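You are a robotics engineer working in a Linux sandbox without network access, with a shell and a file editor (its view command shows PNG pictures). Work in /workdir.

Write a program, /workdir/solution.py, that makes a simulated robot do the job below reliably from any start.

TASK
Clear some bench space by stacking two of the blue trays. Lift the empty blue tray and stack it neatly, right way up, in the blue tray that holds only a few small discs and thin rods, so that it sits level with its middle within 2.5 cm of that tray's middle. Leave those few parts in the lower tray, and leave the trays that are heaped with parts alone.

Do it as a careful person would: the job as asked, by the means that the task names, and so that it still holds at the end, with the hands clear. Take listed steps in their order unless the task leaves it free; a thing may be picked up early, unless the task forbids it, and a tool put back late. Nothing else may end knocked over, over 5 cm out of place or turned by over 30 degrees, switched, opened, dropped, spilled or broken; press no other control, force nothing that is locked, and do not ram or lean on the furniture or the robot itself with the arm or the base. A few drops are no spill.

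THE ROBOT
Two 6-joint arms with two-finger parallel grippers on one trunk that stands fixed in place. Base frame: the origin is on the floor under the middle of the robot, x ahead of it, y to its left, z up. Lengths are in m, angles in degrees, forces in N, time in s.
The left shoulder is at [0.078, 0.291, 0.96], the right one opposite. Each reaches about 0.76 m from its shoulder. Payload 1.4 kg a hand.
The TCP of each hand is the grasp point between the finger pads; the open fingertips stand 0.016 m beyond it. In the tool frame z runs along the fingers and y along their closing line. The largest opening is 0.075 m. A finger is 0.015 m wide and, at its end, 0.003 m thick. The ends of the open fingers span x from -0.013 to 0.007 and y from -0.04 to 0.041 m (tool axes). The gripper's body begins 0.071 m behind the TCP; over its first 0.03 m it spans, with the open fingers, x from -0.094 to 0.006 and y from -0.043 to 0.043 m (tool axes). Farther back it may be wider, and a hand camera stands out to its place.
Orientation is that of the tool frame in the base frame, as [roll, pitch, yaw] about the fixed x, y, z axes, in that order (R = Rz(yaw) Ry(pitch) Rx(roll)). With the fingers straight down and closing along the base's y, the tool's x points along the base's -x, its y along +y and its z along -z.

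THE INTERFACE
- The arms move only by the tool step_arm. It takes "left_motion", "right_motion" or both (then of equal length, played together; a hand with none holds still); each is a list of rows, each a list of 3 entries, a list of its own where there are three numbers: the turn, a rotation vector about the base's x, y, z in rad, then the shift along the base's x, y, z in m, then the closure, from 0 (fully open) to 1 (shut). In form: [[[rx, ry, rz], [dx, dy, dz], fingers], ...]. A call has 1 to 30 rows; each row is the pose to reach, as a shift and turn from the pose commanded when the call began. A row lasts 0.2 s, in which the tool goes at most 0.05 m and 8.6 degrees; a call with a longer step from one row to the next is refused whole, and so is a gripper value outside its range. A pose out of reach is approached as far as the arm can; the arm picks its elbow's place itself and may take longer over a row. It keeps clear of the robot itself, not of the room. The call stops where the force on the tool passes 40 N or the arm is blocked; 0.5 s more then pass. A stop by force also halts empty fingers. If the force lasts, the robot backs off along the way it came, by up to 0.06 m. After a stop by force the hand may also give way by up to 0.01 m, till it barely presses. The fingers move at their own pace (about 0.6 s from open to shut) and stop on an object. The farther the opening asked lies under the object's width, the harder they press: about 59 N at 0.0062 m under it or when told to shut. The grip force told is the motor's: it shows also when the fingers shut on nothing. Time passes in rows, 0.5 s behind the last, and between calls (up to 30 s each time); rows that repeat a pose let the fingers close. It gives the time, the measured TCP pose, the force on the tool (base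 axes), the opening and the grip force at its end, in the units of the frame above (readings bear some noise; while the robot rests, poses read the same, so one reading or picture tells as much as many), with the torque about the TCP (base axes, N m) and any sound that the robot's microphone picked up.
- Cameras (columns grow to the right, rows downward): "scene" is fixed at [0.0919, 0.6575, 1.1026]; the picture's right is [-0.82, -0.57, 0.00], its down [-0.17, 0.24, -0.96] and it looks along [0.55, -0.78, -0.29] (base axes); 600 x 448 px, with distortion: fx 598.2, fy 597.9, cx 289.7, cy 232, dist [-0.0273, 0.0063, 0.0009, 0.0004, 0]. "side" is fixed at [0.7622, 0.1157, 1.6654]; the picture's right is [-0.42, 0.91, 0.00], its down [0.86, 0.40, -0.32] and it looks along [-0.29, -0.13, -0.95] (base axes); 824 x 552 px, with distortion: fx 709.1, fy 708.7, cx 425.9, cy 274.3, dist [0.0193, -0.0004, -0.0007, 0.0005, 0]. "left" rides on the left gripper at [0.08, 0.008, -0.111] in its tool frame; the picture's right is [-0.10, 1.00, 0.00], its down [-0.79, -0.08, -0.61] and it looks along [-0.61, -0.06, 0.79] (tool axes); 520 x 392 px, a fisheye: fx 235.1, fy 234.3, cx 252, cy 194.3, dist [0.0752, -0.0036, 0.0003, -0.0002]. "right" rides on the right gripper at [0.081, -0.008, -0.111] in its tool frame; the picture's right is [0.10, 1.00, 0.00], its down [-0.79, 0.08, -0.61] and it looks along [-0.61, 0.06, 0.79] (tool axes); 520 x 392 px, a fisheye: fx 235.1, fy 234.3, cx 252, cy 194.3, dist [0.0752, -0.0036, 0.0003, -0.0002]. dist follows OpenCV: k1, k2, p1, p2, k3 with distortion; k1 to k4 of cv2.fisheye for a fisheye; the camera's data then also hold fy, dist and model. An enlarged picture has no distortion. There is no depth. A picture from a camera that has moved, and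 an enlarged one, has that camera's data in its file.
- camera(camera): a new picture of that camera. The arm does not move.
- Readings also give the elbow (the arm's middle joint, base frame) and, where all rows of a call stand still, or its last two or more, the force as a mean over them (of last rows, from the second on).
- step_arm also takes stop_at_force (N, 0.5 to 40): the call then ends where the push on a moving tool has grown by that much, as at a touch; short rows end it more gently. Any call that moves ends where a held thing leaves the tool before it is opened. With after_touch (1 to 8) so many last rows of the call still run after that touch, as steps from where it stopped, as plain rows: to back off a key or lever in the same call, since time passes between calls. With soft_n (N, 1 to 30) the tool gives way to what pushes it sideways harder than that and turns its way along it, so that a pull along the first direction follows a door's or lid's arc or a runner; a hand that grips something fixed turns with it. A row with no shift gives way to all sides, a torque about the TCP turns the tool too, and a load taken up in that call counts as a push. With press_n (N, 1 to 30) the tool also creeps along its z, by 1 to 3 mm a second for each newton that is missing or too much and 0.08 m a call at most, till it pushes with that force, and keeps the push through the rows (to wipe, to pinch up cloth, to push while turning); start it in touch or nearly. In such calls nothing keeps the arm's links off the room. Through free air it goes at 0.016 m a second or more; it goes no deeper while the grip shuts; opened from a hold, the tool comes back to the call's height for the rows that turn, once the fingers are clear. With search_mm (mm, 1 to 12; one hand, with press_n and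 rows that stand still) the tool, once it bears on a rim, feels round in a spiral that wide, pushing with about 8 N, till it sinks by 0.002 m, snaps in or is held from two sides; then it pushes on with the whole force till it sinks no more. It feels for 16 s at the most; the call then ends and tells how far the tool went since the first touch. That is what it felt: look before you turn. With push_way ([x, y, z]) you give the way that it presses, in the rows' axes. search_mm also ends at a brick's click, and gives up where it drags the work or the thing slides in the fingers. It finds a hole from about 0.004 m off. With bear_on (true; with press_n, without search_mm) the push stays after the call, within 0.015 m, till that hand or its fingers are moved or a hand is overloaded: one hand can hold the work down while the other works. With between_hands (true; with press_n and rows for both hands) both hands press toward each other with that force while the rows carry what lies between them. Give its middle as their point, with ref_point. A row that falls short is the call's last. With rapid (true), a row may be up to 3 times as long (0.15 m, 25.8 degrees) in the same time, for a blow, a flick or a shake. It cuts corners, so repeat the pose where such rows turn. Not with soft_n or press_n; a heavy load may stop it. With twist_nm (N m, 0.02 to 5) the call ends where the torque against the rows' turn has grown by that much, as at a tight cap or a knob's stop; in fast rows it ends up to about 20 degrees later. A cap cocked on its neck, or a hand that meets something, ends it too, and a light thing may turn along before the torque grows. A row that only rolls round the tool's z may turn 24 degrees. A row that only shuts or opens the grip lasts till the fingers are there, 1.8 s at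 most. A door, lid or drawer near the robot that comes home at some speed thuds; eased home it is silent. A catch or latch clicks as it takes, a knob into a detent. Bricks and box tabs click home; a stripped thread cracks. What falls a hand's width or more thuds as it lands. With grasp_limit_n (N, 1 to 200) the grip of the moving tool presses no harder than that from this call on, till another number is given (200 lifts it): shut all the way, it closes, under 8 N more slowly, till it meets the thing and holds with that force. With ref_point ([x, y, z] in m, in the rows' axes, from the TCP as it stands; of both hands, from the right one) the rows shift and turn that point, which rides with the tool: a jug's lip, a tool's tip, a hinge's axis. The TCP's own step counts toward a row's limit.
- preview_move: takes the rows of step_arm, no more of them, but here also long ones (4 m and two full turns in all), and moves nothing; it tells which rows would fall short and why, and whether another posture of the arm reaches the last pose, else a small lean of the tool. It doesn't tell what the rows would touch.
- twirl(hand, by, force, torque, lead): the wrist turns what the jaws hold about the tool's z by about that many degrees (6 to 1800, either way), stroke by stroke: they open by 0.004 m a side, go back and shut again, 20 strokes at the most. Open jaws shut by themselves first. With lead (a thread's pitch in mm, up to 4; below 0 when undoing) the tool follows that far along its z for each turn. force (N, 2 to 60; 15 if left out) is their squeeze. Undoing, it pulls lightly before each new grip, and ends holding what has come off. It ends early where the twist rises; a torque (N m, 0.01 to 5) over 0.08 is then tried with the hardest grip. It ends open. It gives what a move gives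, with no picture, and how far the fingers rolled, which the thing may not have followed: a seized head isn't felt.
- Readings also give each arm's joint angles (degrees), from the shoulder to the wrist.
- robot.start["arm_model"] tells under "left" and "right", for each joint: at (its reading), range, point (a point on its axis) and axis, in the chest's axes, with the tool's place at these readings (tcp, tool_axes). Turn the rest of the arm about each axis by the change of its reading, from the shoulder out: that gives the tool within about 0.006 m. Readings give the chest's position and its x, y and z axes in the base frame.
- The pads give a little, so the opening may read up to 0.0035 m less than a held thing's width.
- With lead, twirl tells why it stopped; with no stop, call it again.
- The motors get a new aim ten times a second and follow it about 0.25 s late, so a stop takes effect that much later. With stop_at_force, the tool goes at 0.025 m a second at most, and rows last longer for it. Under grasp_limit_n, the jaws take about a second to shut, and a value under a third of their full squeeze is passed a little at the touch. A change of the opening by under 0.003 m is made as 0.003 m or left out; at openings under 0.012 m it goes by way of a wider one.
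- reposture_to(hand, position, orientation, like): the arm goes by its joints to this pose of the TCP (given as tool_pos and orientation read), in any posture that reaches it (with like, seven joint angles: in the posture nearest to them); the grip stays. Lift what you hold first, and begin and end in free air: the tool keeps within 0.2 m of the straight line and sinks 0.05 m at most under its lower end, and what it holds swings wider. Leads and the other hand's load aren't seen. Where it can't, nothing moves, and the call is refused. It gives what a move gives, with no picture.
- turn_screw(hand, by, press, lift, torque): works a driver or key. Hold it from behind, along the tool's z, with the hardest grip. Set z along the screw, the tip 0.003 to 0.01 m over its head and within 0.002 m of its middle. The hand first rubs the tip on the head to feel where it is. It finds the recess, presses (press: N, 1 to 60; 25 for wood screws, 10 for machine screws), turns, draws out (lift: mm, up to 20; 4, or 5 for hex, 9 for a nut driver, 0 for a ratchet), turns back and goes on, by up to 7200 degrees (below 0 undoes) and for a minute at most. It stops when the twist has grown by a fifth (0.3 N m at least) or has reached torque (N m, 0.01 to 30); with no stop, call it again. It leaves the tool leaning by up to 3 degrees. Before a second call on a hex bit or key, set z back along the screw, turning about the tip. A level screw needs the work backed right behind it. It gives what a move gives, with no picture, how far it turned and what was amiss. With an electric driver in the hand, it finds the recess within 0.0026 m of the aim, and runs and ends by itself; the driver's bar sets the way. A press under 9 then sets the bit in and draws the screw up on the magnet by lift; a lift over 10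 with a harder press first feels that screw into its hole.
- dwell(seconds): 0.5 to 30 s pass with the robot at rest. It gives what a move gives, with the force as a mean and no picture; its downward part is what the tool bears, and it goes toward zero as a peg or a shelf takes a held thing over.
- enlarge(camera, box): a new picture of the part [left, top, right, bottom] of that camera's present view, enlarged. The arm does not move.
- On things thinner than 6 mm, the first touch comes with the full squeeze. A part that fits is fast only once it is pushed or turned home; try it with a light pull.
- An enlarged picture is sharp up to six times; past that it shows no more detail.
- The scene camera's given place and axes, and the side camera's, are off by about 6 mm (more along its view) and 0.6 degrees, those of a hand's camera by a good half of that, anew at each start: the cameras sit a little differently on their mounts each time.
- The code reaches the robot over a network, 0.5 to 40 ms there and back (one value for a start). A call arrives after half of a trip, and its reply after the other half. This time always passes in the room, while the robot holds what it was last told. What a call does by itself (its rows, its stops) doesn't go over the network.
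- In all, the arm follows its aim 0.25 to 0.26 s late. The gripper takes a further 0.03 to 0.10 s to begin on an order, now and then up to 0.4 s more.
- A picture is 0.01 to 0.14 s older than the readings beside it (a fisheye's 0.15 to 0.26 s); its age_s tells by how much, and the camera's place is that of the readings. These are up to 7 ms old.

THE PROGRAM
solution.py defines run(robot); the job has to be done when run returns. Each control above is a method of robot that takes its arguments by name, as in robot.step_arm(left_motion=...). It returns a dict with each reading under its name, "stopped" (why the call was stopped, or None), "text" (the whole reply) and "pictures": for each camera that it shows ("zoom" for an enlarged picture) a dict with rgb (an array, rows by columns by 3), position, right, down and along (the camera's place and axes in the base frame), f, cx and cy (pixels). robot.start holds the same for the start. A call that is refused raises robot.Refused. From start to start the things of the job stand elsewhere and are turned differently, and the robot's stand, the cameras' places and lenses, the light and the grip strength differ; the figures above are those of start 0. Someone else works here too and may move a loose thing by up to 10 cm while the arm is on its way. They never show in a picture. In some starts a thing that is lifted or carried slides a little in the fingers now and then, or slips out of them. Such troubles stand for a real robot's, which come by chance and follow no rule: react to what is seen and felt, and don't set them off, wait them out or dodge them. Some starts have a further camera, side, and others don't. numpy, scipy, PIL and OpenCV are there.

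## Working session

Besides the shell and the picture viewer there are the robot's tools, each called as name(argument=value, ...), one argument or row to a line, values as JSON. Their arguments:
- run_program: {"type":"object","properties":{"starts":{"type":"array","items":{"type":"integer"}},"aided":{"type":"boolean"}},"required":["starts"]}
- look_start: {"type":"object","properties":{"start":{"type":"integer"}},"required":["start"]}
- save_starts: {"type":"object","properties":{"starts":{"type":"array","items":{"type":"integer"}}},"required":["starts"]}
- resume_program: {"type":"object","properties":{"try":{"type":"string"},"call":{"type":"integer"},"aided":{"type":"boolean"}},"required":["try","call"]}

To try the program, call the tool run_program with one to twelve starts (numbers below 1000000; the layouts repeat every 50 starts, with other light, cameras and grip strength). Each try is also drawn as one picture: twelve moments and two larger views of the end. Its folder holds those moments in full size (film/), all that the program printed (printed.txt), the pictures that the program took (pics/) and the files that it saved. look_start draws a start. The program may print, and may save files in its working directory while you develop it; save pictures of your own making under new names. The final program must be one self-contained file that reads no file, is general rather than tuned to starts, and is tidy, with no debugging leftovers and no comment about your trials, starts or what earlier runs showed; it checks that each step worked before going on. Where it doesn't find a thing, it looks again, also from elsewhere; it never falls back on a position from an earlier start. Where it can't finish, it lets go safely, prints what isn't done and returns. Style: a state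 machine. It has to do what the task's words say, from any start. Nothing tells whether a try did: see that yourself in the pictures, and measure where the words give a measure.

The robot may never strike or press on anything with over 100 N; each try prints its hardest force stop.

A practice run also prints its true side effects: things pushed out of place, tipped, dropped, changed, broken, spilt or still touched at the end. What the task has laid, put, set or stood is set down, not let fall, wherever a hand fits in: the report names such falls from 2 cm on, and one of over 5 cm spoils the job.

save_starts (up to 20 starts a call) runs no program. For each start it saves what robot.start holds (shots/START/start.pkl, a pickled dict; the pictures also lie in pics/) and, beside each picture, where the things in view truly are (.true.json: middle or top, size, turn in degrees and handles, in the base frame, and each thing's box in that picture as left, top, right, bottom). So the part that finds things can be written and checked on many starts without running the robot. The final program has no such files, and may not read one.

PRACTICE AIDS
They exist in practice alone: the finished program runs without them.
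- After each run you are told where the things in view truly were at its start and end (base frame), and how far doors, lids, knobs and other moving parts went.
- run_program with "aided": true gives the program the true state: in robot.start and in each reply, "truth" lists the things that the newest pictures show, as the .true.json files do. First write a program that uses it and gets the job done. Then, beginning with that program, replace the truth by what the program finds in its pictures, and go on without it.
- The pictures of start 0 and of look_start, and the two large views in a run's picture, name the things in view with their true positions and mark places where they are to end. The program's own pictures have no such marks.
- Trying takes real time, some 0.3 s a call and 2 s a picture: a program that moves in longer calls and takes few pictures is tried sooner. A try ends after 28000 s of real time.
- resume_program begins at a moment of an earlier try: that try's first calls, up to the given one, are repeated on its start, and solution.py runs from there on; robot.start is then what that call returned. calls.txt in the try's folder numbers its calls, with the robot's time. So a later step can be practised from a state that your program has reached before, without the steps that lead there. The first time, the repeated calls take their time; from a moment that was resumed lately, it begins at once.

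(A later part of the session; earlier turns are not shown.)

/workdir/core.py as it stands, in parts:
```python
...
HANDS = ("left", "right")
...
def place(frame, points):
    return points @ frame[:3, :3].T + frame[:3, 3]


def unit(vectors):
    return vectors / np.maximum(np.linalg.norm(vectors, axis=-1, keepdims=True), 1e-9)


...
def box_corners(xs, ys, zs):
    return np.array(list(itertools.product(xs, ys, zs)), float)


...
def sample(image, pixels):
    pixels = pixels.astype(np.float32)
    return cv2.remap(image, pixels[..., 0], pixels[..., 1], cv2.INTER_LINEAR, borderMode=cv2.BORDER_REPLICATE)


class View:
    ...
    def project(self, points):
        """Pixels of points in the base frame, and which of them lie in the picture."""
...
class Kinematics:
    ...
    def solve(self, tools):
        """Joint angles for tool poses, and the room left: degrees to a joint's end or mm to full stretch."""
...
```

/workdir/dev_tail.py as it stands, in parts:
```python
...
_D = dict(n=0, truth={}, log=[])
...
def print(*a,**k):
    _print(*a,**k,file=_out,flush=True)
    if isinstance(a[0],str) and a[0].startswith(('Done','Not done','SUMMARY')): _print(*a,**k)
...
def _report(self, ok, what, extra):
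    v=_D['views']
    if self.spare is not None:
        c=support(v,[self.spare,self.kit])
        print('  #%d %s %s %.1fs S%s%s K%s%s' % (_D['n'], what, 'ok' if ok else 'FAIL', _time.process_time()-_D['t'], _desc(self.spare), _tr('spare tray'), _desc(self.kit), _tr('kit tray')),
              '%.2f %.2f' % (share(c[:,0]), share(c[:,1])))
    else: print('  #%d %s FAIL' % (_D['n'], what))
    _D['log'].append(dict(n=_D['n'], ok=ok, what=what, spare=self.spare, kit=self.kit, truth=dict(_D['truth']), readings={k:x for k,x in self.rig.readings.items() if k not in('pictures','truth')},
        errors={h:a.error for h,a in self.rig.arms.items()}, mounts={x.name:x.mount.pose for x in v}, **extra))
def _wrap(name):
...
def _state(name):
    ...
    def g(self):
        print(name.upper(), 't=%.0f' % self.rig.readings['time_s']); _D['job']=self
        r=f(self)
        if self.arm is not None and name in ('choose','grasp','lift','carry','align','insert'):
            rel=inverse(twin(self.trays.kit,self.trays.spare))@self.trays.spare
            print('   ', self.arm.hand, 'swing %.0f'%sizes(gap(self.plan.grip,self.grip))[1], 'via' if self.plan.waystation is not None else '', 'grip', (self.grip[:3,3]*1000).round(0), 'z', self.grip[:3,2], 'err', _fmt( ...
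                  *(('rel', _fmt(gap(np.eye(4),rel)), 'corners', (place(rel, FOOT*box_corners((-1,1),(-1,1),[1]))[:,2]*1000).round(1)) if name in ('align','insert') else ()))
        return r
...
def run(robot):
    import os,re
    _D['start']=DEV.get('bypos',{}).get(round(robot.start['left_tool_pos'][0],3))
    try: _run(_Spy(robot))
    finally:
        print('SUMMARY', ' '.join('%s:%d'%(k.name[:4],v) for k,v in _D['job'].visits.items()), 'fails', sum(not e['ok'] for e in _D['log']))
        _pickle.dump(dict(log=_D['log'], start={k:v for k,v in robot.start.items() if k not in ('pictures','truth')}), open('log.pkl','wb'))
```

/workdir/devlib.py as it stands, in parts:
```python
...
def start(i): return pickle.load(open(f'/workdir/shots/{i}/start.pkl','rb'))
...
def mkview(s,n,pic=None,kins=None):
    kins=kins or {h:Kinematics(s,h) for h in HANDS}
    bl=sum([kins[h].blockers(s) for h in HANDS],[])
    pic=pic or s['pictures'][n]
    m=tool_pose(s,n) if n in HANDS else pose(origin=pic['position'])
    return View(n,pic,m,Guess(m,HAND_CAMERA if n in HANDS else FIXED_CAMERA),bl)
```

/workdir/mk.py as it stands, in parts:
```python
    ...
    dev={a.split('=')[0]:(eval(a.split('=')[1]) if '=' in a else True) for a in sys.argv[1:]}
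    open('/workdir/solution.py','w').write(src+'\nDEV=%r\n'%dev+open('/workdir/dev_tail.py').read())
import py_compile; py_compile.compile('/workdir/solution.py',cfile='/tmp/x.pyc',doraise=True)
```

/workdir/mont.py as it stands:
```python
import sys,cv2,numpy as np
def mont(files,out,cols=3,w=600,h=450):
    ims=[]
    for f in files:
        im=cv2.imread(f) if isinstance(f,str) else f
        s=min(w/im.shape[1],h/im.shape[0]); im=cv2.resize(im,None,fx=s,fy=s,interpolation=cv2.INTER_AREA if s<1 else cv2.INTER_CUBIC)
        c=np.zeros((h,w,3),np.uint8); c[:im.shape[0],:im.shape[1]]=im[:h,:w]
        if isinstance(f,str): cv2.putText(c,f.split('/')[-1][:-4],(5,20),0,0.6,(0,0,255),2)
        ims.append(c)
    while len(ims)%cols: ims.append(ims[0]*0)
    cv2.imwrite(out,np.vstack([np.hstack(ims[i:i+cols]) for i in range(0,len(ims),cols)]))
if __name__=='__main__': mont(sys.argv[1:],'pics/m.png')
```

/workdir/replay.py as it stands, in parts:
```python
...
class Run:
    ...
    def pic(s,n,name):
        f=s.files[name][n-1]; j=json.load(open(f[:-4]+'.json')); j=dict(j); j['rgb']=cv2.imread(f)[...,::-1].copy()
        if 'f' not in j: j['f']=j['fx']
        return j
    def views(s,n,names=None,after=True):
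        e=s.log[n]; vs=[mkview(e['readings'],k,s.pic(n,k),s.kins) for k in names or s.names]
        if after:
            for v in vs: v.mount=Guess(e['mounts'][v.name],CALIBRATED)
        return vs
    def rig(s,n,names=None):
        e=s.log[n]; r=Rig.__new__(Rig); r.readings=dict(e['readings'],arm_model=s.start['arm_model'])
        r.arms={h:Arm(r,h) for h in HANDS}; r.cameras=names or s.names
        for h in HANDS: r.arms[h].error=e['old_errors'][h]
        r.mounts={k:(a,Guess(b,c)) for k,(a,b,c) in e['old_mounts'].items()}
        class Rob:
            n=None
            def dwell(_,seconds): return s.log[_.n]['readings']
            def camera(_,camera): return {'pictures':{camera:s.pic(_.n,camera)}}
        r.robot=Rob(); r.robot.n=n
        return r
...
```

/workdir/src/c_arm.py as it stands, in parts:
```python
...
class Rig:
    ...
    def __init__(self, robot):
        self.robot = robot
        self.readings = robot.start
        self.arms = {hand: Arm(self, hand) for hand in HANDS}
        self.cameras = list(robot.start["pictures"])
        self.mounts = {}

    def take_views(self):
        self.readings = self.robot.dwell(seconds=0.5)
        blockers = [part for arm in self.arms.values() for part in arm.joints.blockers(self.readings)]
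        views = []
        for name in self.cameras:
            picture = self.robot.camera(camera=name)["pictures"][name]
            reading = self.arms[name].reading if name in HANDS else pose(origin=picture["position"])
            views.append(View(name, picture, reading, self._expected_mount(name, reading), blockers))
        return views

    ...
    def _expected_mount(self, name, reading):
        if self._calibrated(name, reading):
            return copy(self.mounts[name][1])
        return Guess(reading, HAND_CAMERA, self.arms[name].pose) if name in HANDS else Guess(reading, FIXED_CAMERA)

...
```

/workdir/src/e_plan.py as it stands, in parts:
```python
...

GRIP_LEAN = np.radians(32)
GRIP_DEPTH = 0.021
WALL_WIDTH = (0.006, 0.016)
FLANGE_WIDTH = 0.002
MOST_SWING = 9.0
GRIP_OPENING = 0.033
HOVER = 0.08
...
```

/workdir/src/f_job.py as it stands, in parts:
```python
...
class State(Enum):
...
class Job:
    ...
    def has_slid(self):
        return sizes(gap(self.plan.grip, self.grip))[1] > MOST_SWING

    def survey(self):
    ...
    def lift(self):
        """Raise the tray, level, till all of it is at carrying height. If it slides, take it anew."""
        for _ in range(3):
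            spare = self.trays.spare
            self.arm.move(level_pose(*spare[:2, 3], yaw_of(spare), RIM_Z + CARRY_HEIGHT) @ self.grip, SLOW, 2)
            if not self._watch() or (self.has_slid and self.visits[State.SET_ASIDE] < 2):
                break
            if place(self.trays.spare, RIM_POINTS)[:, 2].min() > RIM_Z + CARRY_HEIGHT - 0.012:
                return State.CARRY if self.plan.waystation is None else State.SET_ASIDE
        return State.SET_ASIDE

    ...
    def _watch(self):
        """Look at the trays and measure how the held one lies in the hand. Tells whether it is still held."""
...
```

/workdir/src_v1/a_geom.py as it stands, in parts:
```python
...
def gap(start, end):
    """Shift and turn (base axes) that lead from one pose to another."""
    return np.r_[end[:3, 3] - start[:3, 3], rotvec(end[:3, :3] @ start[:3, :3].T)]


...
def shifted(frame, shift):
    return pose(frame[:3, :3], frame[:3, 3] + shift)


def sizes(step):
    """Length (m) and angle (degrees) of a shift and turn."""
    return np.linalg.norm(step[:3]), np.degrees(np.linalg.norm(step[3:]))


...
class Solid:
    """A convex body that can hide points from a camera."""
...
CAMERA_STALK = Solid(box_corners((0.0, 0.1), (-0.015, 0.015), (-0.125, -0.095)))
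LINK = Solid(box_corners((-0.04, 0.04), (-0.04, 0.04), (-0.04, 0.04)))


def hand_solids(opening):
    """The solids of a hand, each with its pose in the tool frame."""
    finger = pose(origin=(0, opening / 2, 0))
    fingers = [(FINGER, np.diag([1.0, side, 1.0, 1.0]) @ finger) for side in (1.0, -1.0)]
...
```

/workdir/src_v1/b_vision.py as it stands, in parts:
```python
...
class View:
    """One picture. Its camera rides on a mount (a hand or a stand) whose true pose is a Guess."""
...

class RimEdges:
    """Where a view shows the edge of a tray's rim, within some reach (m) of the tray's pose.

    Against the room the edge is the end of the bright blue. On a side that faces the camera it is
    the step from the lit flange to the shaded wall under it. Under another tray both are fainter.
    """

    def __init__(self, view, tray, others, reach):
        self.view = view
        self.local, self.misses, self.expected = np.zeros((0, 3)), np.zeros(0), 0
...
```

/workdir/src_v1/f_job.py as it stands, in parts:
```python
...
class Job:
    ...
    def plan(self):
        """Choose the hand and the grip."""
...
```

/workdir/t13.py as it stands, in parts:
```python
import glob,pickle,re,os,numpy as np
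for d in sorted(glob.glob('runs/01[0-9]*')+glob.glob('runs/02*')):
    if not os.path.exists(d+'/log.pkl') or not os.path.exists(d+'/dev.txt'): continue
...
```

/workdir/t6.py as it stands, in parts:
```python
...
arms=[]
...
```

View /workdir/pics/m.png

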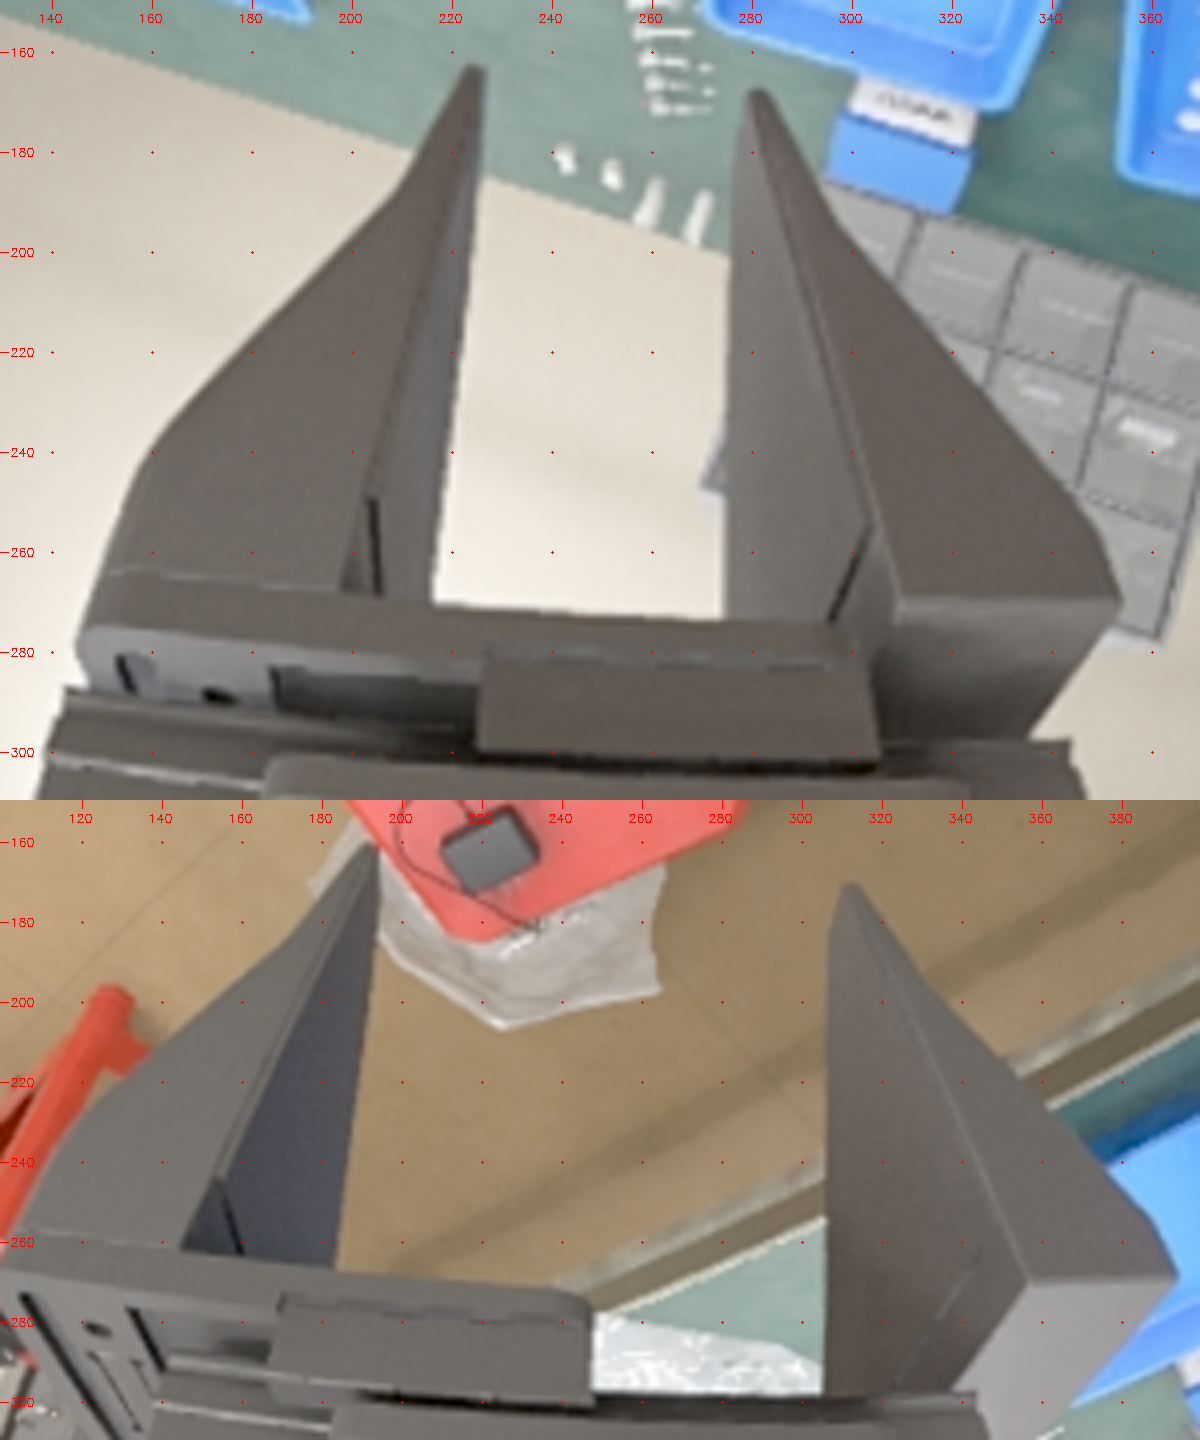

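```bash
cd /workdir; cat > t17.py <<'E'
from replay import *
from scipy.optimize import least_squares
R=Run('020_start21'); e=R.log[1]
v=mkview(e['readings'],'right',R.pic(1,'right'),R.kins); w=e['readings']['right_gripper_width']
s=start(21); v2=mkview(s,'right'); w2=s['right_gripper_width']
lab=dict(ib=[(216.5,265),(274.6,268),(183.5,262),(305,270)],it=[(226.3,178),(276.5,181),(193,175),(306.7,183)],ti=[(226.2,163.5),(279,167.8),(194,160.5),(311,170.5)],to=[(222.5,162.7),(283,167.7),(190,160.5),(314.5,170.7)],kn=[(209,187.5),(298.5,196),(171,185),(334,201)],om=[(163,235),(340,248),(123,226),(378,246)])
def res(x):
    sh=x[:3]; out=list(sh/0.004)
    for k,(n,L) in enumerate(lab.items()):
        p=x[3+3*k:6+3*k]
        for (vv,ww,sd),q in zip([(v,w,-1),(v,w,1),(v2,w2,-1),(v2,w2,1)],L):
            P=np.array([[p[0],sd*(p[1]+ww/2),p[2]]])-sh
            out+=list(vv.project(place(vv.mount.pose,P))[0][0]-q)
    out+=[(x[3+3*2+2]-0.016)/0.0003,(x[3+3*2+1])/0.0003,x[4]/0.0003,x[7]/0.0003]
    return np.array(out)
r=least_squares(res,np.r_[0,0,0,np.zeros(18)],x_scale=0.01)
print(r.x[:3]*1000); print(r.x[3:].reshape(-1,3)*1000); print(r.fun.round(1))
E
python t17.py
```

```text
[ 0.    -0.096  0.211]
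[[-39.844   0.3   -28.832]
 [ -5.516   0.018  15.482]
 [  4.741   0.036  15.999]
 [  4.552   2.668  16.592]
 [  6.496   6.73  -14.432]
 [  3.038  22.651 -44.974]]
[ 0.  -0.   0.1  2.   0.1 -0.5  0.4  0.5  0.3  1.1 -0.6  0.2 -1.   0.8  0.1  1.1  0.1  0.2  1.   0.9 -0.5  0.8 -0.3 -0.4  0.6 -0.6  0.2  0.5 -0.2  0.7 -0.1 -0.3  0.1 -0.5  0.2  0.2  1.2 -0.4 -0.4
 -1.4  1.2 -0.4 -2.3  0.7 -1.  -0.6 -2.8 -2.9  3.6 -1.3 -0.  -0.   0.1  1.   0.1]
```

```bash
cd /workdir; cat > t18.py <<'E'
from replay import *
from scipy.optimize import least_squares
import itertools
data={}
for i in range(30):
    s=start(i)
    for h in HANDS: data[i,h,'s']=(mkview(s,h),s[h+'_gripper_width'])
for d in sorted(glob.glob('runs/01[018]_*')+glob.glob('runs/02*')):
    i=int(d.split('start')[1]); R=Run(d); e=R.log[1]
    for h in HANDS: data[i,h,'l']=(mkview(e['readings'],h,R.pic(1,h),R.kins),e['readings'][h+'_gripper_width'])
OUT=np.array([[-39.8,0,-28.8],[-5.5,0,15.5],[4.7,0,16],[4.6,2.7,16.5],[6.5,6.7,-14.4],[3,22.6,-45]])/1000
def outline(OUT,w):
    ends=np.array([OUT*(1,sd,1)+(0,sd*w/2,0) for sd in (1,-1)])
    sh=(np.arange(8)+.5)/8
    pts=(ends[:,:-1,None]+sh[:,None]*np.diff(ends,axis=1)[:,:,None]).reshape(-1,3)
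    tan=np.repeat(np.diff(ends,axis=1).reshape(-1,3),8,axis=0)
    return pts,unit(tan)
def normals(v,pts,tan):
    a=unit(v.project(place(v.mount.pose,pts+1e-3*tan))[0]-v.project(place(v.mount.pose,pts))[0]); return a[:,::-1]*(1,-1)
def search(v,w,OUT):
    pts,tan=outline(OUT,w); n=normals(v,pts,tan); best=np.zeros(3); im=np.sqrt(v.rgb)
    for step,k,r in ((0.0015,8,2.0),(0.0004,5,1.0)):
        sh=best+step*box_corners(*[range(-k,k+1)]*3)
        px=v.project(place(v.mount.pose,(pts-sh[:,None]).reshape(-1,3)))[0].reshape(len(sh),-1,2)
        c=np.linalg.norm(sample(im,px+r*n)-sample(im,px-r*n),axis=2)
        sc=np.sqrt(c).mean(1); best=sh[sc.argmax()]
    return best,sc.max()
for it in range(4):
    t=time.time(); S={k:search(*d,OUT) for k,d in data.items()}; t=(time.time()-t)/len(S)
    both=np.array([S[k][0]-S[k[0],k[1],'s'][0] for k in S if k[2]=='l'])*1000
    allsh=np.array([S[k][0] for k in S])*1000
    print('it',it,'%.2fs'%t,'mean',allsh.mean(0),'sd',allsh.std(0),'diff mean',both.mean(0),'sd',both.std(0),'max',np.abs(both).max(0),'score',np.percentile([S[k][1] for k in S],[0,10,50]))
    if it==3: break
    obs=[]
    for k,(v,w) in data.items():
        pts,tan=outline(OUT,w); n=normals(v,pts,tan); px=v.project(place(v.mount.pose,pts-S[k][0]))[0]
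        ticks=np.arange(-3,3.01,.25); line=px[:,None]+ticks[:,None]*n[:,None]; im=v.rgb
        c=np.linalg.norm(sample(im,line+n[:,None])-sample(im,line-n[:,None]),axis=2); j=c.argmax(1)
        obs.append((k,px+ticks[j][:,None]*n,n,(c.max(1)>15)&(j>0)&(j<len(ticks)-1)))
    cams=sorted({k[:2] for k in data}); 
    sh=np.array([S[c+('s',)][0] for c in cams]); x=np.r_[OUT.ravel(),sh.ravel()]
    def res(x):
        O=x[:18].reshape(6,3); sh=x[18:].reshape(-1,3); out=[]
        for k,q,n,ok in obs:
            v,w=data[k]; pts,_=outline(O,w)
            out.append(((v.project(place(v.mount.pose,pts-sh[cams.index(k[:2])]))[0]-q)*n).sum(1)*ok)
        return np.r_[np.concatenate(out),sh.mean(0)/2e-5,(O-OUT).ravel()/0.002,O[:3,1]/2e-5]
    from scipy.sparse import lil_matrix
    J=lil_matrix((len(res(x)),len(x))); J[:,:18]=1
    for i,(k,*_) in enumerate(obs): c=cams.index(k[:2]); J[80*i:80*i+80,18+3*c:21+3*c]=1
    r0=res(x); 
    for _ in range(3):
        r0=res(x); Jd=np.zeros((len(r0),len(x)))
        for j in range(18):
            y=x.copy(); y[j]+=1e-5; Jd[:,j]=(res(y)-r0)/1e-5
        for a in range(3):
            y=x.copy(); y[18+a::3]+=1e-5; dr=(res(y)-r0)/1e-5
            for i,(k,*_) in enumerate(obs): Jd[80*i:80*i+80,18+3*cams.index(k[:2])+a]=dr[80*i:80*i+80]
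            Jd[80*len(obs)+a,18+a::3]=1/len(cams)/2e-5
        wt=np.ones(len(r0)); wt[:80*len(obs)]=1/(1+(r0[:80*len(obs)]/0.8)**2)
        x=x-np.linalg.solve(Jd.T@(wt[:,None]*Jd),Jd.T@(wt*r0))
    OUT=x[:18].reshape(6,3); print((OUT*1000).round(1).tolist(),'rms',np.sqrt(np.median(r0[r0!=0]**2)))
for k in sorted(S):
    if k[2]=='l': print(k[:2],(S[k][0]*1000).round(1),(S[k[0],k[1],'s'][0]*1000).round(1),'%.2f %.2f'%(S[k][1],S[k[0],k[1],'s'][1]))
E
timeout 570 python t18.py
```

```text
it 0 0.06s mean [-2.003  0.785  2.265] sd [2.926 2.047 3.683] diff mean [-1.13   0.125  2.365] sd [0.788 0.486 1.465] max [3.  1.2 5.9] score [1.431 1.597 1.954]
[[-37.6, 0.0, -30.9], [-6.3, 0.0, 14.6], [6.5, 0.0, 14.2], [6.7, 2.5, 14.3], [7.3, 7.1, -13.7], [7.2, 21.3, -47.4]] rms 0.3648075071400989
it 1 0.06s mean [-0.029  0.784  0.761] sd [2.908 2.054 3.651] diff mean [-0.877  0.143  1.992] sd [0.617 0.473 1.022] max [2.2 1.2 4.8] score [1.458 1.63  2.006]
[[-37.7, 0.0, -31.3], [-6.7, 0.0, 14.3], [6.3, 0.0, 14.5], [6.8, 2.5, 13.9], [7.2, 7.1, -13.4], [7.2, 21.5, -47.8]] rms 0.35854928387805945
it 2 0.06s mean [-0.05   0.784  0.756] sd [2.913 2.054 3.636] diff mean [-0.895  0.143  1.955] sd [0.576 0.473 0.966] max [1.9 1.2 3.8] score [1.462 1.629 2.003]
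[[-38.0, 0.0, -31.6], [-6.9, 0.0, 14.1], [6.2, 0.0, 14.6], [6.9, 2.5, 13.7], [7.3, 7.1, -13.3], [7.2, 21.7, -48.3]] rms 0.35767808962506015
it 3 0.06s mean [-0.076  0.789  0.794] sd [2.865 2.054 3.629] diff mean [-0.888  0.14   1.967] sd [0.578 0.473 0.95 ] max [1.9 1.2 3.8] score [1.466 1.633 2.007]
(0, 'left') [2.3 1.9 5.9] [2.3 1.9 5.5] 2.71 1.93
(0, 'right') [ 4.9  1.9 -5.7] [ 4.5  1.5 -6.4] 2.50 2.14
(1, 'left') [-0.4 -0.4  6.1] [ 0.8 -0.4  3.3] 2.40 1.91
(1, 'right') [2.2 3.8 2.7] [3.  2.6 1.1] 2.46 1.71
(2, 'left') [ 0.7 -0.4 -4. ] [ 2.3 -0.4 -7.2] 2.12 2.18
(2, 'right') [ 3.4  5.6 -0.8] [ 4.9  4.9 -3.1] 2.13 1.80
(7, 'left') [-0.8  1.1  0.5] [ 0.   1.5 -0.4] 2.35 2.20
(7, 'right') [ 0.8 -1.9  4.4] [ 2.3 -3.   1.8] 2.19 1.63
(9, 'left') [-3.3 -1.1  5.5] [-2.2 -1.1  4. ] 2.19 1.71
(9, 'right') [-1.5  3.4  3.4] [-1.5  2.6  1.9] 2.05 1.63
(10, 'left') [-5.2  0.   8.9] [-4.9  0.   6.8] 2.41 1.86
(10, 'right') [-0.7  0.7  4.4] [0.  0.  1.9] 2.29 2.07
(11, 'left') [-0.7 -1.5  1. ] [ 0.4 -1.1 -1.5] 2.29 2.06
(11, 'right') [-4.1 -0.4  1.4] [-3.8 -0.4 -0.3] 2.09 1.63
(12, 'left') [ 0.7  1.1 -2.5] [ 1.8  1.1 -4.8] 2.26 1.78
(12, 'right') [5.6 0.8 0.8] [ 6.4  0.  -1.2] 2.50 1.75
(13, 'left') [ 0.8 -1.5  1.8] [ 1.9 -1.1 -0.4] 1.94 1.68
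(13, 'right') [ 2.6  0.  -1.1] [ 3.4 -0.4 -2.3] 1.96 1.55
(14, 'left') [ 1.8 -3.8  2. ] [ 3.7 -3.4 -0.7] 2.17 1.89
(14, 'right') [2.7 1.1 1.4] [3.  0.4 1.5] 1.90 1.62
(15, 'left') [ 0.8 -3.  -1.2] [ 2.3 -3.  -3.1] 2.17 2.03
(15, 'right') [-0.8  4.9  4.6] [0.4 4.9 2.6] 2.32 1.77
(16, 'left') [ 3.7 -0.4 -1.4] [ 5.3  0.  -4.2] 2.13 1.85
(16, 'right') [-2.2  1.5  5.2] [-1.5  0.7  3.4] 2.64 1.67
(17, 'left') [ 0.4  0.8 -1.6] [ 1.9  0.8 -4.9] 2.09 2.06
(17, 'right') [1.9 1.5 5.2] [3.  1.5 1.9] 2.05 1.66
(19, 'left') [-3.4  0.   3.4] [-1.9 -0.4  0.8] 2.28 1.94
(19, 'right') [-2.6  0.7 -4.2] [-1.9  0.7 -5.5] 2.28 1.93
(20, 'left') [-6.7  0.4 -0.1] [-6.4  0.4 -2.2] 2.25 1.77
(20, 'right') [-3.8  3.4  4.2] [-3.4  3.4  2.3] 2.06 1.74
(21, 'left') [ 1.9  1.5 -2.3] [ 3.4  1.9 -6.1] 2.00 2.05
(21, 'right') [1.1 0.4 0.1] [ 1.9  0.  -1.9] 2.09 1.69
(22, 'left') [0.  0.4 1.5] [ 1.9  0.8 -2.3] 2.15 1.71
(22, 'right') [-0.3  1.5 -2. ] [ 0.   1.1 -2.6] 2.16 1.82
(23, 'left') [-1.8  0.   1. ] [-2.3  0.   0.8] 2.10 1.79
(23, 'right') [-1.8  2.6  2.5] [-0.7  2.3 -0.1] 2.14 1.73
(24, 'left') [-1.9  6.   0.8] [-1.5  6.4  0.7] 2.29 1.98
(24, 'right') [-1.5  4.9  4.9] [-0.4  4.5  2.3] 2.50 1.67
(25, 'left') [-4.1 -1.1 12. ] [-3.   0.  10.1] 2.23 1.85
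(25, 'right') [-0.8 -1.1  2.3] [ 0.  -1.5  0.8] 2.20 2.16
```

```bash
cd /workdir; python - <<'E'
p='src/a_geom.py'; s=open(p).read()
s=s.replace('''LINK = Solid(box_corners((-0.04, 0.04), (-0.04, 0.04), (-0.04, 0.04)))
''','''LINK = Solid(box_corners((-0.04, 0.04), (-0.04, 0.04), (-0.04, 0.04)))

# A finger as its hand's camera sees it: along the pad's far edge, over the tip and down the back.
FINGER_OUTLINE = np.array([(-0.038, 0.0, -0.0325), (-0.007, 0.0, 0.013), (0.0062, 0.0, 0.0136),
                           (0.007, 0.0025, 0.0127), (0.0073, 0.0071, -0.0143), (0.0072, 0.0217, -0.0493)])
''')
open(p,'w').write(s)
p='src/b_vision.py'; s=open(p).read()
s=s.replace('''class RimEdges:
''','''def camera_offset(view, opening):
    """How far a hand's camera sits from its given place (tool axes), told by the fingers' outline."""
    def pixels_of(points):
        return view.project(place(view.mount.pose, points.reshape(-1, 3)))[0].reshape(*points.shape[:-1], 2)

    corners = (FINGER_OUTLINE + (0, opening / 2, 0)) * np.array([[(1, 1, 1)], [(1, -1, 1)]])
    points = np.linspace(corners[:, :-1], corners[:, 1:], 17)
    pixels = pixels_of(points)
    across = unit(pixels[2::2] - pixels[:-2:2]).reshape(-1, 2)[:, ::-1] * (1, -1)
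    image, best = np.sqrt(view.rgb), np.zeros(3)
    for step, count, span in ((0.0015, 10, 2.0), (0.0004, 5, 1.0)):
        offsets = best + step * box_corners(*[range(-count, count + 1)] * 3)
        pixels = pixels_of(points[1::2].reshape(-1, 3) - offsets[:, None])
        contrast = np.linalg.norm(sample(image, pixels + span * across) - sample(image, pixels - span * across), axis=2)
        best = offsets[np.sqrt(contrast).sum(axis=1).argmax()]
    return best


class RimEdges:
''')
open(p,'w').write(s)
p='src/c_arm.py'; s=open(p).read()
s=s.replace('''        self.mounts = {}

''','''        self.mounts = {}
        self.camera_offsets = {}

''')
s=s.replace('''            views.append(View(name, picture, reading, self._expected_mount(name, reading), blockers))
''','''            view = View(name, picture, reading, self._expected_mount(name, reading), blockers)
            if name in HANDS and name not in self.camera_offsets:
                self.camera_offsets[name] = camera_offset(view, self.arms[name].width)
            view.on_mount = shifted(view.on_mount, self.camera_offsets.get(name, 0.0))
            views.append(view)
''')
open(p,'w').write(s)
p='src/e_plan.py'; s=open(p).read()
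s=s.replace('GRIP_LEAN = np.radians(32)\nGRIP_DEPTH = 0.021','GRIP_LEAN = np.radians(31)\nGRIP_DEPTH = 0.023')
s=s.replace('MOST_SWING = 9.0\n','SLIGHT_SWING = 9.0\nMOST_SWING = 20.0\n')
open(p,'w').write(s)
p='src/f_job.py'; s=open(p).read()
s=s.replace('''        return sizes(gap(self.plan.grip, self.grip))[1] > MOST_SWING
''','''        limit = SLIGHT_SWING if self.visits[State.SET_ASIDE] < 2 else MOST_SWING
        return sizes(gap(self.plan.grip, self.grip))[1] > limit
''')
s=s.replace("if not self._watch() or (self.has_slid and self.visits[State.SET_ASIDE] < 2):","if not self._watch() or self.has_slid:")
open(p,'w').write(s)
p='dev_tail.py'; s=open(p).read()
s=s.replace("errors={h:a.error for h,a in self.rig.arms.items()}, mounts","offsets=dict(self.rig.camera_offsets), errors={h:a.error for h,a in self.rig.arms.items()}, mounts")
s=s.replace("    _D['log'].append(","    if _D['n']==1: print('    OFFSETS', {h:(o*1000).round(1).tolist() for h,o in self.rig.camera_offsets.items()})\n    _D['log'].append(")
s=s.replace("'fails', sum(not e['ok'] for e in _D['log']))","'fails', sum(not e['ok'] for e in _D['log']), 'swings', _D.get('sw'))")
s=s.replace("        r=f(self)\n","        r=f(self)\n        if name in ('lift','insert'): _D.setdefault('sw',[]).append(name[0]+'%.0f'%sizes(gap(self.plan.grip,self.grip))[1])\n")
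open(p,'w').write(s)
p='replay.py'; s=open(p).read()
s=s.replace("r.cameras=names or s.names","r.cameras=names or s.names; r.camera_offsets=dict(e.get('offsets',{h:np.zeros(3) for h in HANDS}))")
s=s.replace("        if after:\n","        for v in vs: v.on_mount=shifted(v.on_mount,e.get('offsets',{}).get(v.name,0.0))\n        if after:\n")
open(p,'w').write(s)
E
cat > t19.py <<'E'
from replay import *
A=[]
for d in sorted(glob.glob('runs/01[018]_*')+glob.glob('runs/02*')):
    R=Run(d); e=R.log[1]
    A+=[camera_offset(mkview(e['readings'],h,R.pic(1,h),R.kins),e['readings'][h+'_gripper_width'])*1000 for h in HANDS]
    if d[-2:] in ('25','20','15','19'): print(d,A[-2:])
print(np.mean(A,0),np.std(A,0))
E
python t19.py; python t6.py 2>&1 | tail -32 | cut -c1-150; python mk.py
```

```text
runs/011_start15 [array([ 0.7, -3. , -2.2]), array([-0.4,  4.9,  3. ])]
runs/018_start15 [array([ 0.8, -3. , -2. ]), array([-0.4,  4.9,  3. ])]
runs/018_start19 [array([-3.3,  0.4,  2.5]), array([-2.2,  0.7, -5. ])]
runs/020_start19 [array([-3.4,  0. ,  2.7]), array([-2.6,  0.7, -5. ])]
runs/020_start20 [array([-6.3,  0.4, -2. ]), array([-4.9,  3.4,  4.9])]
runs/021_start20 [array([-6.7,  0.4, -1.2]), array([-3.8,  3.4,  3.1])]
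runs/021_start25 [array([-3.7, -1.1, 10.4]), array([-0.8, -1.1,  1.2])]
[-0.422  0.826  0.604] [2.81  2.152 3.503]
0 22 ('left', (0, 0, 15, 1), 6, 33, 21) 0.34
1 10 ('right', (0, 0, 30, 1), 85, 30, 33) 0.33
2 25 ('left', (0, 0, 0, 1), 10, 37, 24) 0.34
3 11 ('left', (0, 0, -15, 1), -7, 40, 38) 0.33
4 7 ('left', (0, 0, 15, 1), -61, 32, 23) 0.34
5 18 ('right', (0, 0, 15, 1), 75, 37, 25) 0.35
6 31 ('left', (0, 0, -15, 1), 5, 31, 12) 0.35
7 17 ('left', (0, 0, 0, 1), -6, 40, 35) 0.34
8 29 ('right', (1, 0, 0, -1), 20, 55, 217) 0.34
9 26 ('left', (0, 0, 0, 1), 14, 39, 13) 0.33
10 21 ('left', (0, 0, 0, 1), -7, 42, 3) 0.33
11 21 ('right', (1, 0, 0, -1), 20, 44, 234) 0.34
12 24 ('right', (1, 0, 0, -1), 4, 41, 188) 0.31
13 3 ('right', (0, 0, 30, 1), 88, 24, -1) 0.27
14 14 ('left', (0, 0, 0, 1), -11, 40, 21) 0.33
15 11 ('left', (0, 0, 0, 1), -17, 38, 66) 0.32
16 22 ('left', (0, 0, 15, 1), -1, 33, 6) 0.33
17 19 ('left', (0, 0, 0, 1), 0, 37, 35) 0.32
18 9 ('left', (0, 0, 15, 1), -28, 37, 71) 0.33
19 10 ('right', (1, 0, 15, -1), -1, 34, 184) 0.35
20 16 ('left', (0, 0, 15, 1), -11, 36, 21) 0.35
21 25 ('right', (1, 0, 0, -1), 15, 49, 129) 0.34
22 12 ('left', (0, 0, 0, 1), -33, 41, 15) 0.34
23 18 ('left', (0, 0, -15, 1), 3, 27, 39) 0.33
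24 25 ('left', (0, 0, -15, 1), 32, 40, 15) 0.33
25 18 ('left', (0, 0, 0, 1), -13, 38, 2) 0.33
26 26 ('right', (1, 0, 0, -1), 24, 54, 242) 0.33
27 7 ('left', (0, 0, 15, 1), -57, 30, 49) 0.33
28 19 ('right', (1, 0, 0, -1), 21, 43, 204) 0.33
29 26 ('left', (0, 0, 0, 1), 7, 34, 28) 0.33
```

run_program(
  starts=[25,75,9,15,26,27,28,29],
  aided=true,
)

```text
start 25: the program ran to its end; ended at 75 s after 110 calls; force stops 0; side effects: none; picture: runs/022_start25/film.png
truly, at the start (base frame, m): spare tray middle [0.618, -0.117, 0.768], turned 135.0 degrees; kit tray middle [0.423, 0.062, 0.768], turned -58.0 degrees; wired heater core middle [0.436, 0.089, 0.757], turned 37.0 degrees; wired heater core middle [0.465, 0.111, 0.757], turned 33.0 degrees; insulating sleeve middle [0.387, -0.029, 0.755], turned 42.0 degrees; insulating sleeve middle [0.41, -0.014, 0.755], turned 33.0 degrees; insulating sleeve middle [0.432, 0.0, 0.755], turned 24.0 degrees; burnt silicone disc middle [0.464, 0.024, 0.756], turned 22.0 degrees; wired heater core middle [0.495, 0.133, 0.757], turned 29.0 degrees
truly, at the end (base frame, m): spare tray middle [0.418, 0.063, 0.796], turned 122.0 degrees; kit tray middle [0.417, 0.063, 0.768], turned -58.0 degrees
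Done: the empty tray sits level in the tray with the few parts.
SUMMARY SURV:2 CHOO:1 APPR:1 GRAS:1 LIFT:1 CARR:2 ALIG:1 INSE:1 RELE:1 fails 0 swings ['l2', 'i3']

start 75: the program ran to its end; ended at 127 s after 176 calls; force stops 0; side effects: none; picture: runs/022_start75/film.png
truly, at the start (base frame, m): spare tray middle [0.618, -0.117, 0.768], turned 135.0 degrees; kit tray middle [0.423, 0.062, 0.768], turned -58.0 degrees; wired heater core middle [0.436, 0.089, 0.757], turned 37.0 degrees; wired heater core middle [0.465, 0.111, 0.757], turned 33.0 degrees; insulating sleeve middle [0.387, -0.029, 0.755], turned 42.0 degrees; insulating sleeve middle [0.41, -0.014, 0.755], turned 33.0 degrees; insulating sleeve middle [0.432, 0.0, 0.755], turned 24.0 degrees; wired heater core middle [0.495, 0.133, 0.757], turned 29.0 degrees
truly, at the end (base frame, m): spare tray middle [0.42, 0.062, 0.796], turned 121.0 degrees; kit tray middle [0.419, 0.062, 0.768], turned -59.0 degrees
Done: the empty tray sits level in the tray with the few parts.
SUMMARY SURV:3 CHOO:2 APPR:2 GRAS:2 LIFT:2 SET_:1 RELE:2 CARR:2 ALIG:1 INSE:1 fails 0 swings ['l36', 'l5', 'i4']

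start 9: the program ran to its end; ended at 71 s after 96 calls; force stops 0; side effects: none; picture: runs/022_start9/film.png
truly, at the start (base frame, m): spare tray middle [0.62, -0.109, 0.768], turned 135.0 degrees; kit tray middle [0.519, 0.208, 0.768], turned 149.0 degrees; insulating sleeve middle [0.482, 0.259, 0.755], turned -129.0 degrees; insulating sleeve middle [0.496, 0.283, 0.755], turned -120.0 degrees; wired heater core middle [0.503, 0.145, 0.757], turned -120.0 degrees; wired heater core middle [0.487, 0.112, 0.757], turned -124.0 degrees; wired heater core middle [0.52, 0.179, 0.757], turned -116.0 degrees; insulating sleeve middle [0.51, 0.306, 0.755], turned -111.0 degrees
truly, at the end (base frame, m): spare tray middle [0.514, 0.208, 0.796], turned 148.0 degrees; kit tray middle [0.514, 0.208, 0.768], turned 148.0 degrees
truly, parts that move: middle left small parts cabinet drawer slides from 0 (shut) to 125 (open) mm: 0 at the start, 0 to 0 on the way, 0 at the end; bottom left small parts cabinet drawer slides from 0 (shut) to 125 (open) mm: 0 at the start, 0 to 0 on the way, 0 at the end; bottom second small parts cabinet drawer slides from 0 (shut) to 125 (open) mm: 0 at the start, 0 to 0 on the way, 0 at the end; middle second small parts cabinet drawer slides from 0 (shut) to 125 (open) mm: 0 at the start, 0 to 0 on the way, 0 at the end; top left small parts cabinet drawer slides from 0 (shut) to 125 (open) mm: 0 at the start, 0 to 0 on the way, 0 at the end; top second small parts cabinet drawer slides from 0 (shut) to 125 (open) mm: 0 at the start, 0 to 0 on the way, 0 at the end
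Done: the empty tray sits level in the tray with the few parts.
SUMMARY SURV:2 CHOO:1 APPR:1 GRAS:1 LIFT:1 CARR:2 ALIG:1 INSE:1 RELE:1 fails 0 swings ['l1', 'i2']

start 15: the program ran to its end; ended at 129 s after 170 calls; force stops 0; side effects: none; picture: runs/022_start15/film.png
truly, at the start (base frame, m): spare tray middle [0.617, -0.113, 0.768], turned 135.0 degrees; kit tray middle [0.474, 0.234, 0.768], turned -62.0 degrees; insulating sleeve middle [0.43, 0.146, 0.755], turned 38.0 degrees; insulating sleeve middle [0.454, 0.158, 0.755], turned 29.0 degrees; insulating sleeve middle [0.478, 0.171, 0.755], turned 20.0 degrees; wired heater core middle [0.489, 0.259, 0.757], turned 33.0 degrees; wired heater core middle [0.52, 0.279, 0.757], turned 29.0 degrees; wired heater core middle [0.551, 0.298, 0.757], turned 25.0 degrees
truly, at the end (base frame, m): spare tray middle [0.468, 0.235, 0.796], turned 117.0 degrees; kit tray middle [0.469, 0.236, 0.768], turned -63.0 degrees
truly, parts that move: middle second small parts cabinet drawer slides from 0 (shut) to 125 (open) mm: 0 at the start, 0 to 0 on the way, 0 at the end; middle left small parts cabinet drawer slides from 0 (shut) to 125 (open) mm: 0 at the start, 0 to 0 on the way, 0 at the end; bottom left small parts cabinet drawer slides from 0 (shut) to 125 (open) mm: 0 at the start, 0 to 0 on the way, 0 at the end; top left small parts cabinet drawer slides from 0 (shut) to 125 (open) mm: 0 at the start, 0 to 0 on the way, 0 at the end; bottom second small parts cabinet drawer slides from 0 (shut) to 125 (open) mm: 0 at the start, 0 to 0 on the way, 0 at the end; top second small parts cabinet drawer slides from 0 (shut) to 125 (open) mm: 0 at the start, 0 to 0 on the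 way, 0 at the end; bottom third small parts cabinet drawer slides from 0 (shut) to 125 (open) mm: 0 at the start, 0 to 0 on the way, 0 at the end; middle third small parts cabinet drawer slides from 0 (shut) to 125 (open) mm: 0 at the start, 0 to 0 on the way, 0 at the end
Done: the empty tray sits level in the tray with the few parts.
SUMMARY SURV:4 CHOO:3 APPR:3 GRAS:2 LIFT:2 CARR:3 SET_:1 RELE:2 ALIG:1 INSE:1 fails 0 swings ['l0', 'l1', 'i1']

start 26: the program ran to its end; ended at 69 s after 97 calls; force stops 0; side effects: none; picture: runs/022_start26/film.png
truly, at the start (base frame, m): spare tray middle [0.648, -0.136, 0.768], turned 135.0 degrees; kit tray middle [0.408, 0.159, 0.768], turned -21.0 degrees; wired heater core middle [0.402, 0.188, 0.757], turned 74.0 degrees; wired heater core middle [0.412, 0.224, 0.757], turned 70.0 degrees; wired heater core middle [0.423, 0.259, 0.757], turned 66.0 degrees; insulating sleeve middle [0.453, 0.115, 0.755], turned 61.0 degrees; insulating sleeve middle [0.444, 0.09, 0.755], turned 70.0 degrees; insulating sleeve middle [0.434, 0.065, 0.755], turned 79.0 degrees; disc tub lid middle [0.764, 0.156, 0.798], turned -45.0 degrees; disc tub middle [0.764, 0.156, 0.775], turned -45.0 degrees; plastic shell middle [0.704, 0.486, 0.869], turned 45.0 degrees
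truly, at the end (base frame, m): spare tray middle [0.405, 0.158, 0.796], turned 159.0 degrees; kit tray middle [0.404, 0.157, 0.768], turned -21.0 degrees
Done: the empty tray sits level in the tray with the few parts.
SUMMARY SURV:2 CHOO:1 APPR:1 GRAS:1 LIFT:1 CARR:2 ALIG:1 INSE:1 RELE:1 fails 0 swings ['l0', 'i1']

start 27: the program ran to its end; ended at 92 s after 105 calls; force stops 0; side effects: none; picture: runs/022_start27/film.png
truly, at the start (base frame, m): spare tray middle [0.599, -0.138, 0.768], turned 135.0 degrees; kit tray middle [0.436, 0.189, 0.768], turned -102.0 degrees; insulating sleeve middle [0.373, 0.143, 0.755], turned -11.0 degrees; insulating sleeve middle [0.347, 0.149, 0.755], turned -2.0 degrees; insulating sleeve middle [0.4, 0.137, 0.755], turned -20.0 degrees; wired heater core middle [0.464, 0.199, 0.757], turned -7.0 degrees; wired heater core middle [0.501, 0.194, 0.756], turned -11.0 degrees; wired heater core middle [0.537, 0.189, 0.756], turned -15.0 degrees; disc tub lid middle [0.728, 0.12, 0.798], turned -45.0 degrees; disc tub middle [0.728, 0.12, 0.775], turned -45.0 degrees; plastic shell middle [0.669, 0.45, 0.869], turned 45.0 degrees; fibre wick middle [0.738, 0.383, 0.867], turned 45.0 degrees
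truly, at the end (base frame, m): spare tray middle [0.433, 0.195, 0.796], turned 78.0 degrees; kit tray middle [0.432, 0.195, 0.768], turned -102.0 degrees; top left small parts cabinet drawer middle [0.7, 0.481, 0.984], slid to 0.0 (shut 0.0, open 0.125); plastic shell middle [0.669, 0.45, 0.869], turned 45.0 degrees
truly, parts that move: top left small parts cabinet drawer slides from 0 (shut) to 125 (open) mm: 0 at the start, 0 to 0 on the way, 0 at the end; middle left small parts cabinet drawer slides from 0 (shut) to 125 (open) mm: 0 at the start, 0 to 0 on the way, 0 at the end; bottom left small parts cabinet drawer slides from 0 (shut) to 125 (open) mm: 0 at the start, 0 to 0 on the way, 0 at the end; middle second small parts cabinet drawer slides from 0 (shut) to 125 (open) mm: 0 at the start, 0 to 0 on the way, 0 at the end; bottom second small parts cabinet drawer slides from 0 (shut) to 125 (open) mm: 0 at the start, 0 to 0 on the way, 0 at the end; top second small parts cabinet drawer slides from 0 (shut) to 125 (open) mm: 0 at the start, 0 to 0 on the way, 0 at the end
Done: the empty tray sits level in the tray with the few parts.
SUMMARY SURV:2 CHOO:1 APPR:1 GRAS:1 LIFT:1 CARR:2 ALIG:1 INSE:1 RELE:1 fails 0 swings ['l2', 'i3']

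start 28: the program ran to its end; ended at 94 s after 131 calls; force stops 0; side effects: none; picture: runs/022_start28/film.png
truly, at the start (base frame, m): spare tray middle [0.573, -0.066, 0.768], turned 135.0 degrees; kit tray middle [0.351, 0.194, 0.768], turned -24.0 degrees; wired heater core middle [0.346, 0.223, 0.757], turned 71.0 degrees; wired heater core middle [0.358, 0.258, 0.757], turned 68.0 degrees; wired heater core middle [0.37, 0.293, 0.757], turned 64.0 degrees; burnt silicone disc middle [0.406, 0.186, 0.756], turned 56.0 degrees; silicone disc middle [0.426, 0.221, 0.756], turned 16.0 degrees; insulating sleeve middle [0.394, 0.148, 0.755], turned 58.0 degrees; insulating sleeve middle [0.383, 0.123, 0.755], turned 67.0 degrees; silicone disc middle [0.445, 0.256, 0.756], turned -24.0 degrees; insulating sleeve middle [0.372, 0.098, 0.755], turned 76.0 degrees
truly, at the end (base frame, m): spare tray middle [0.347, 0.193, 0.797], turned 156.0 degrees; kit tray middle [0.347, 0.193, 0.768], turned -24.0 degrees
Done: the empty tray sits level in the tray with the few parts.
SUMMARY SURV:3 CHOO:2 APPR:2 GRAS:2 LIFT:1 CARR:3 ALIG:1 INSE:1 RELE:1 fails 0 swings ['l2', 'i2']

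start 29: the program ran to its end; ended at 76 s after 100 calls; force stops 0; side effects: none; picture: runs/022_start29/film.png
truly, at the start (base frame, m): spare tray middle [0.609, -0.101, 0.768], turned 135.0 degrees; kit tray middle [0.447, 0.191, 0.768], turned -38.0 degrees; wired heater core middle [0.45, 0.22, 0.757], turned 57.0 degrees; insulating sleeve middle [0.443, 0.093, 0.755], turned 62.0 degrees; insulating sleeve middle [0.46, 0.114, 0.755], turned 53.0 degrees; insulating sleeve middle [0.477, 0.135, 0.755], turned 44.0 degrees; wired heater core middle [0.471, 0.251, 0.757], turned 53.0 degrees; wired heater core middle [0.491, 0.282, 0.757], turned 49.0 degrees
truly, at the end (base frame, m): spare tray middle [0.444, 0.19, 0.796], turned 141.0 degrees; kit tray middle [0.444, 0.19, 0.768], turned -39.0 degrees
truly, parts that move: bottom left small parts cabinet drawer slides from 0 (shut) to 125 (open) mm: 0 at the start, 0 to 0 on the way, 0 at the end; middle left small parts cabinet drawer slides from 0 (shut) to 125 (open) mm: 0 at the start, 0 to 0 on the way, 0 at the end
Done: the empty tray sits level in the tray with the few parts.
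SUMMARY SURV:2 CHOO:1 APPR:1 GRAS:1 LIFT:1 CARR:2 ALIG:1 INSE:1 RELE:1 fails 0 swings ['l1', 'i2']
```

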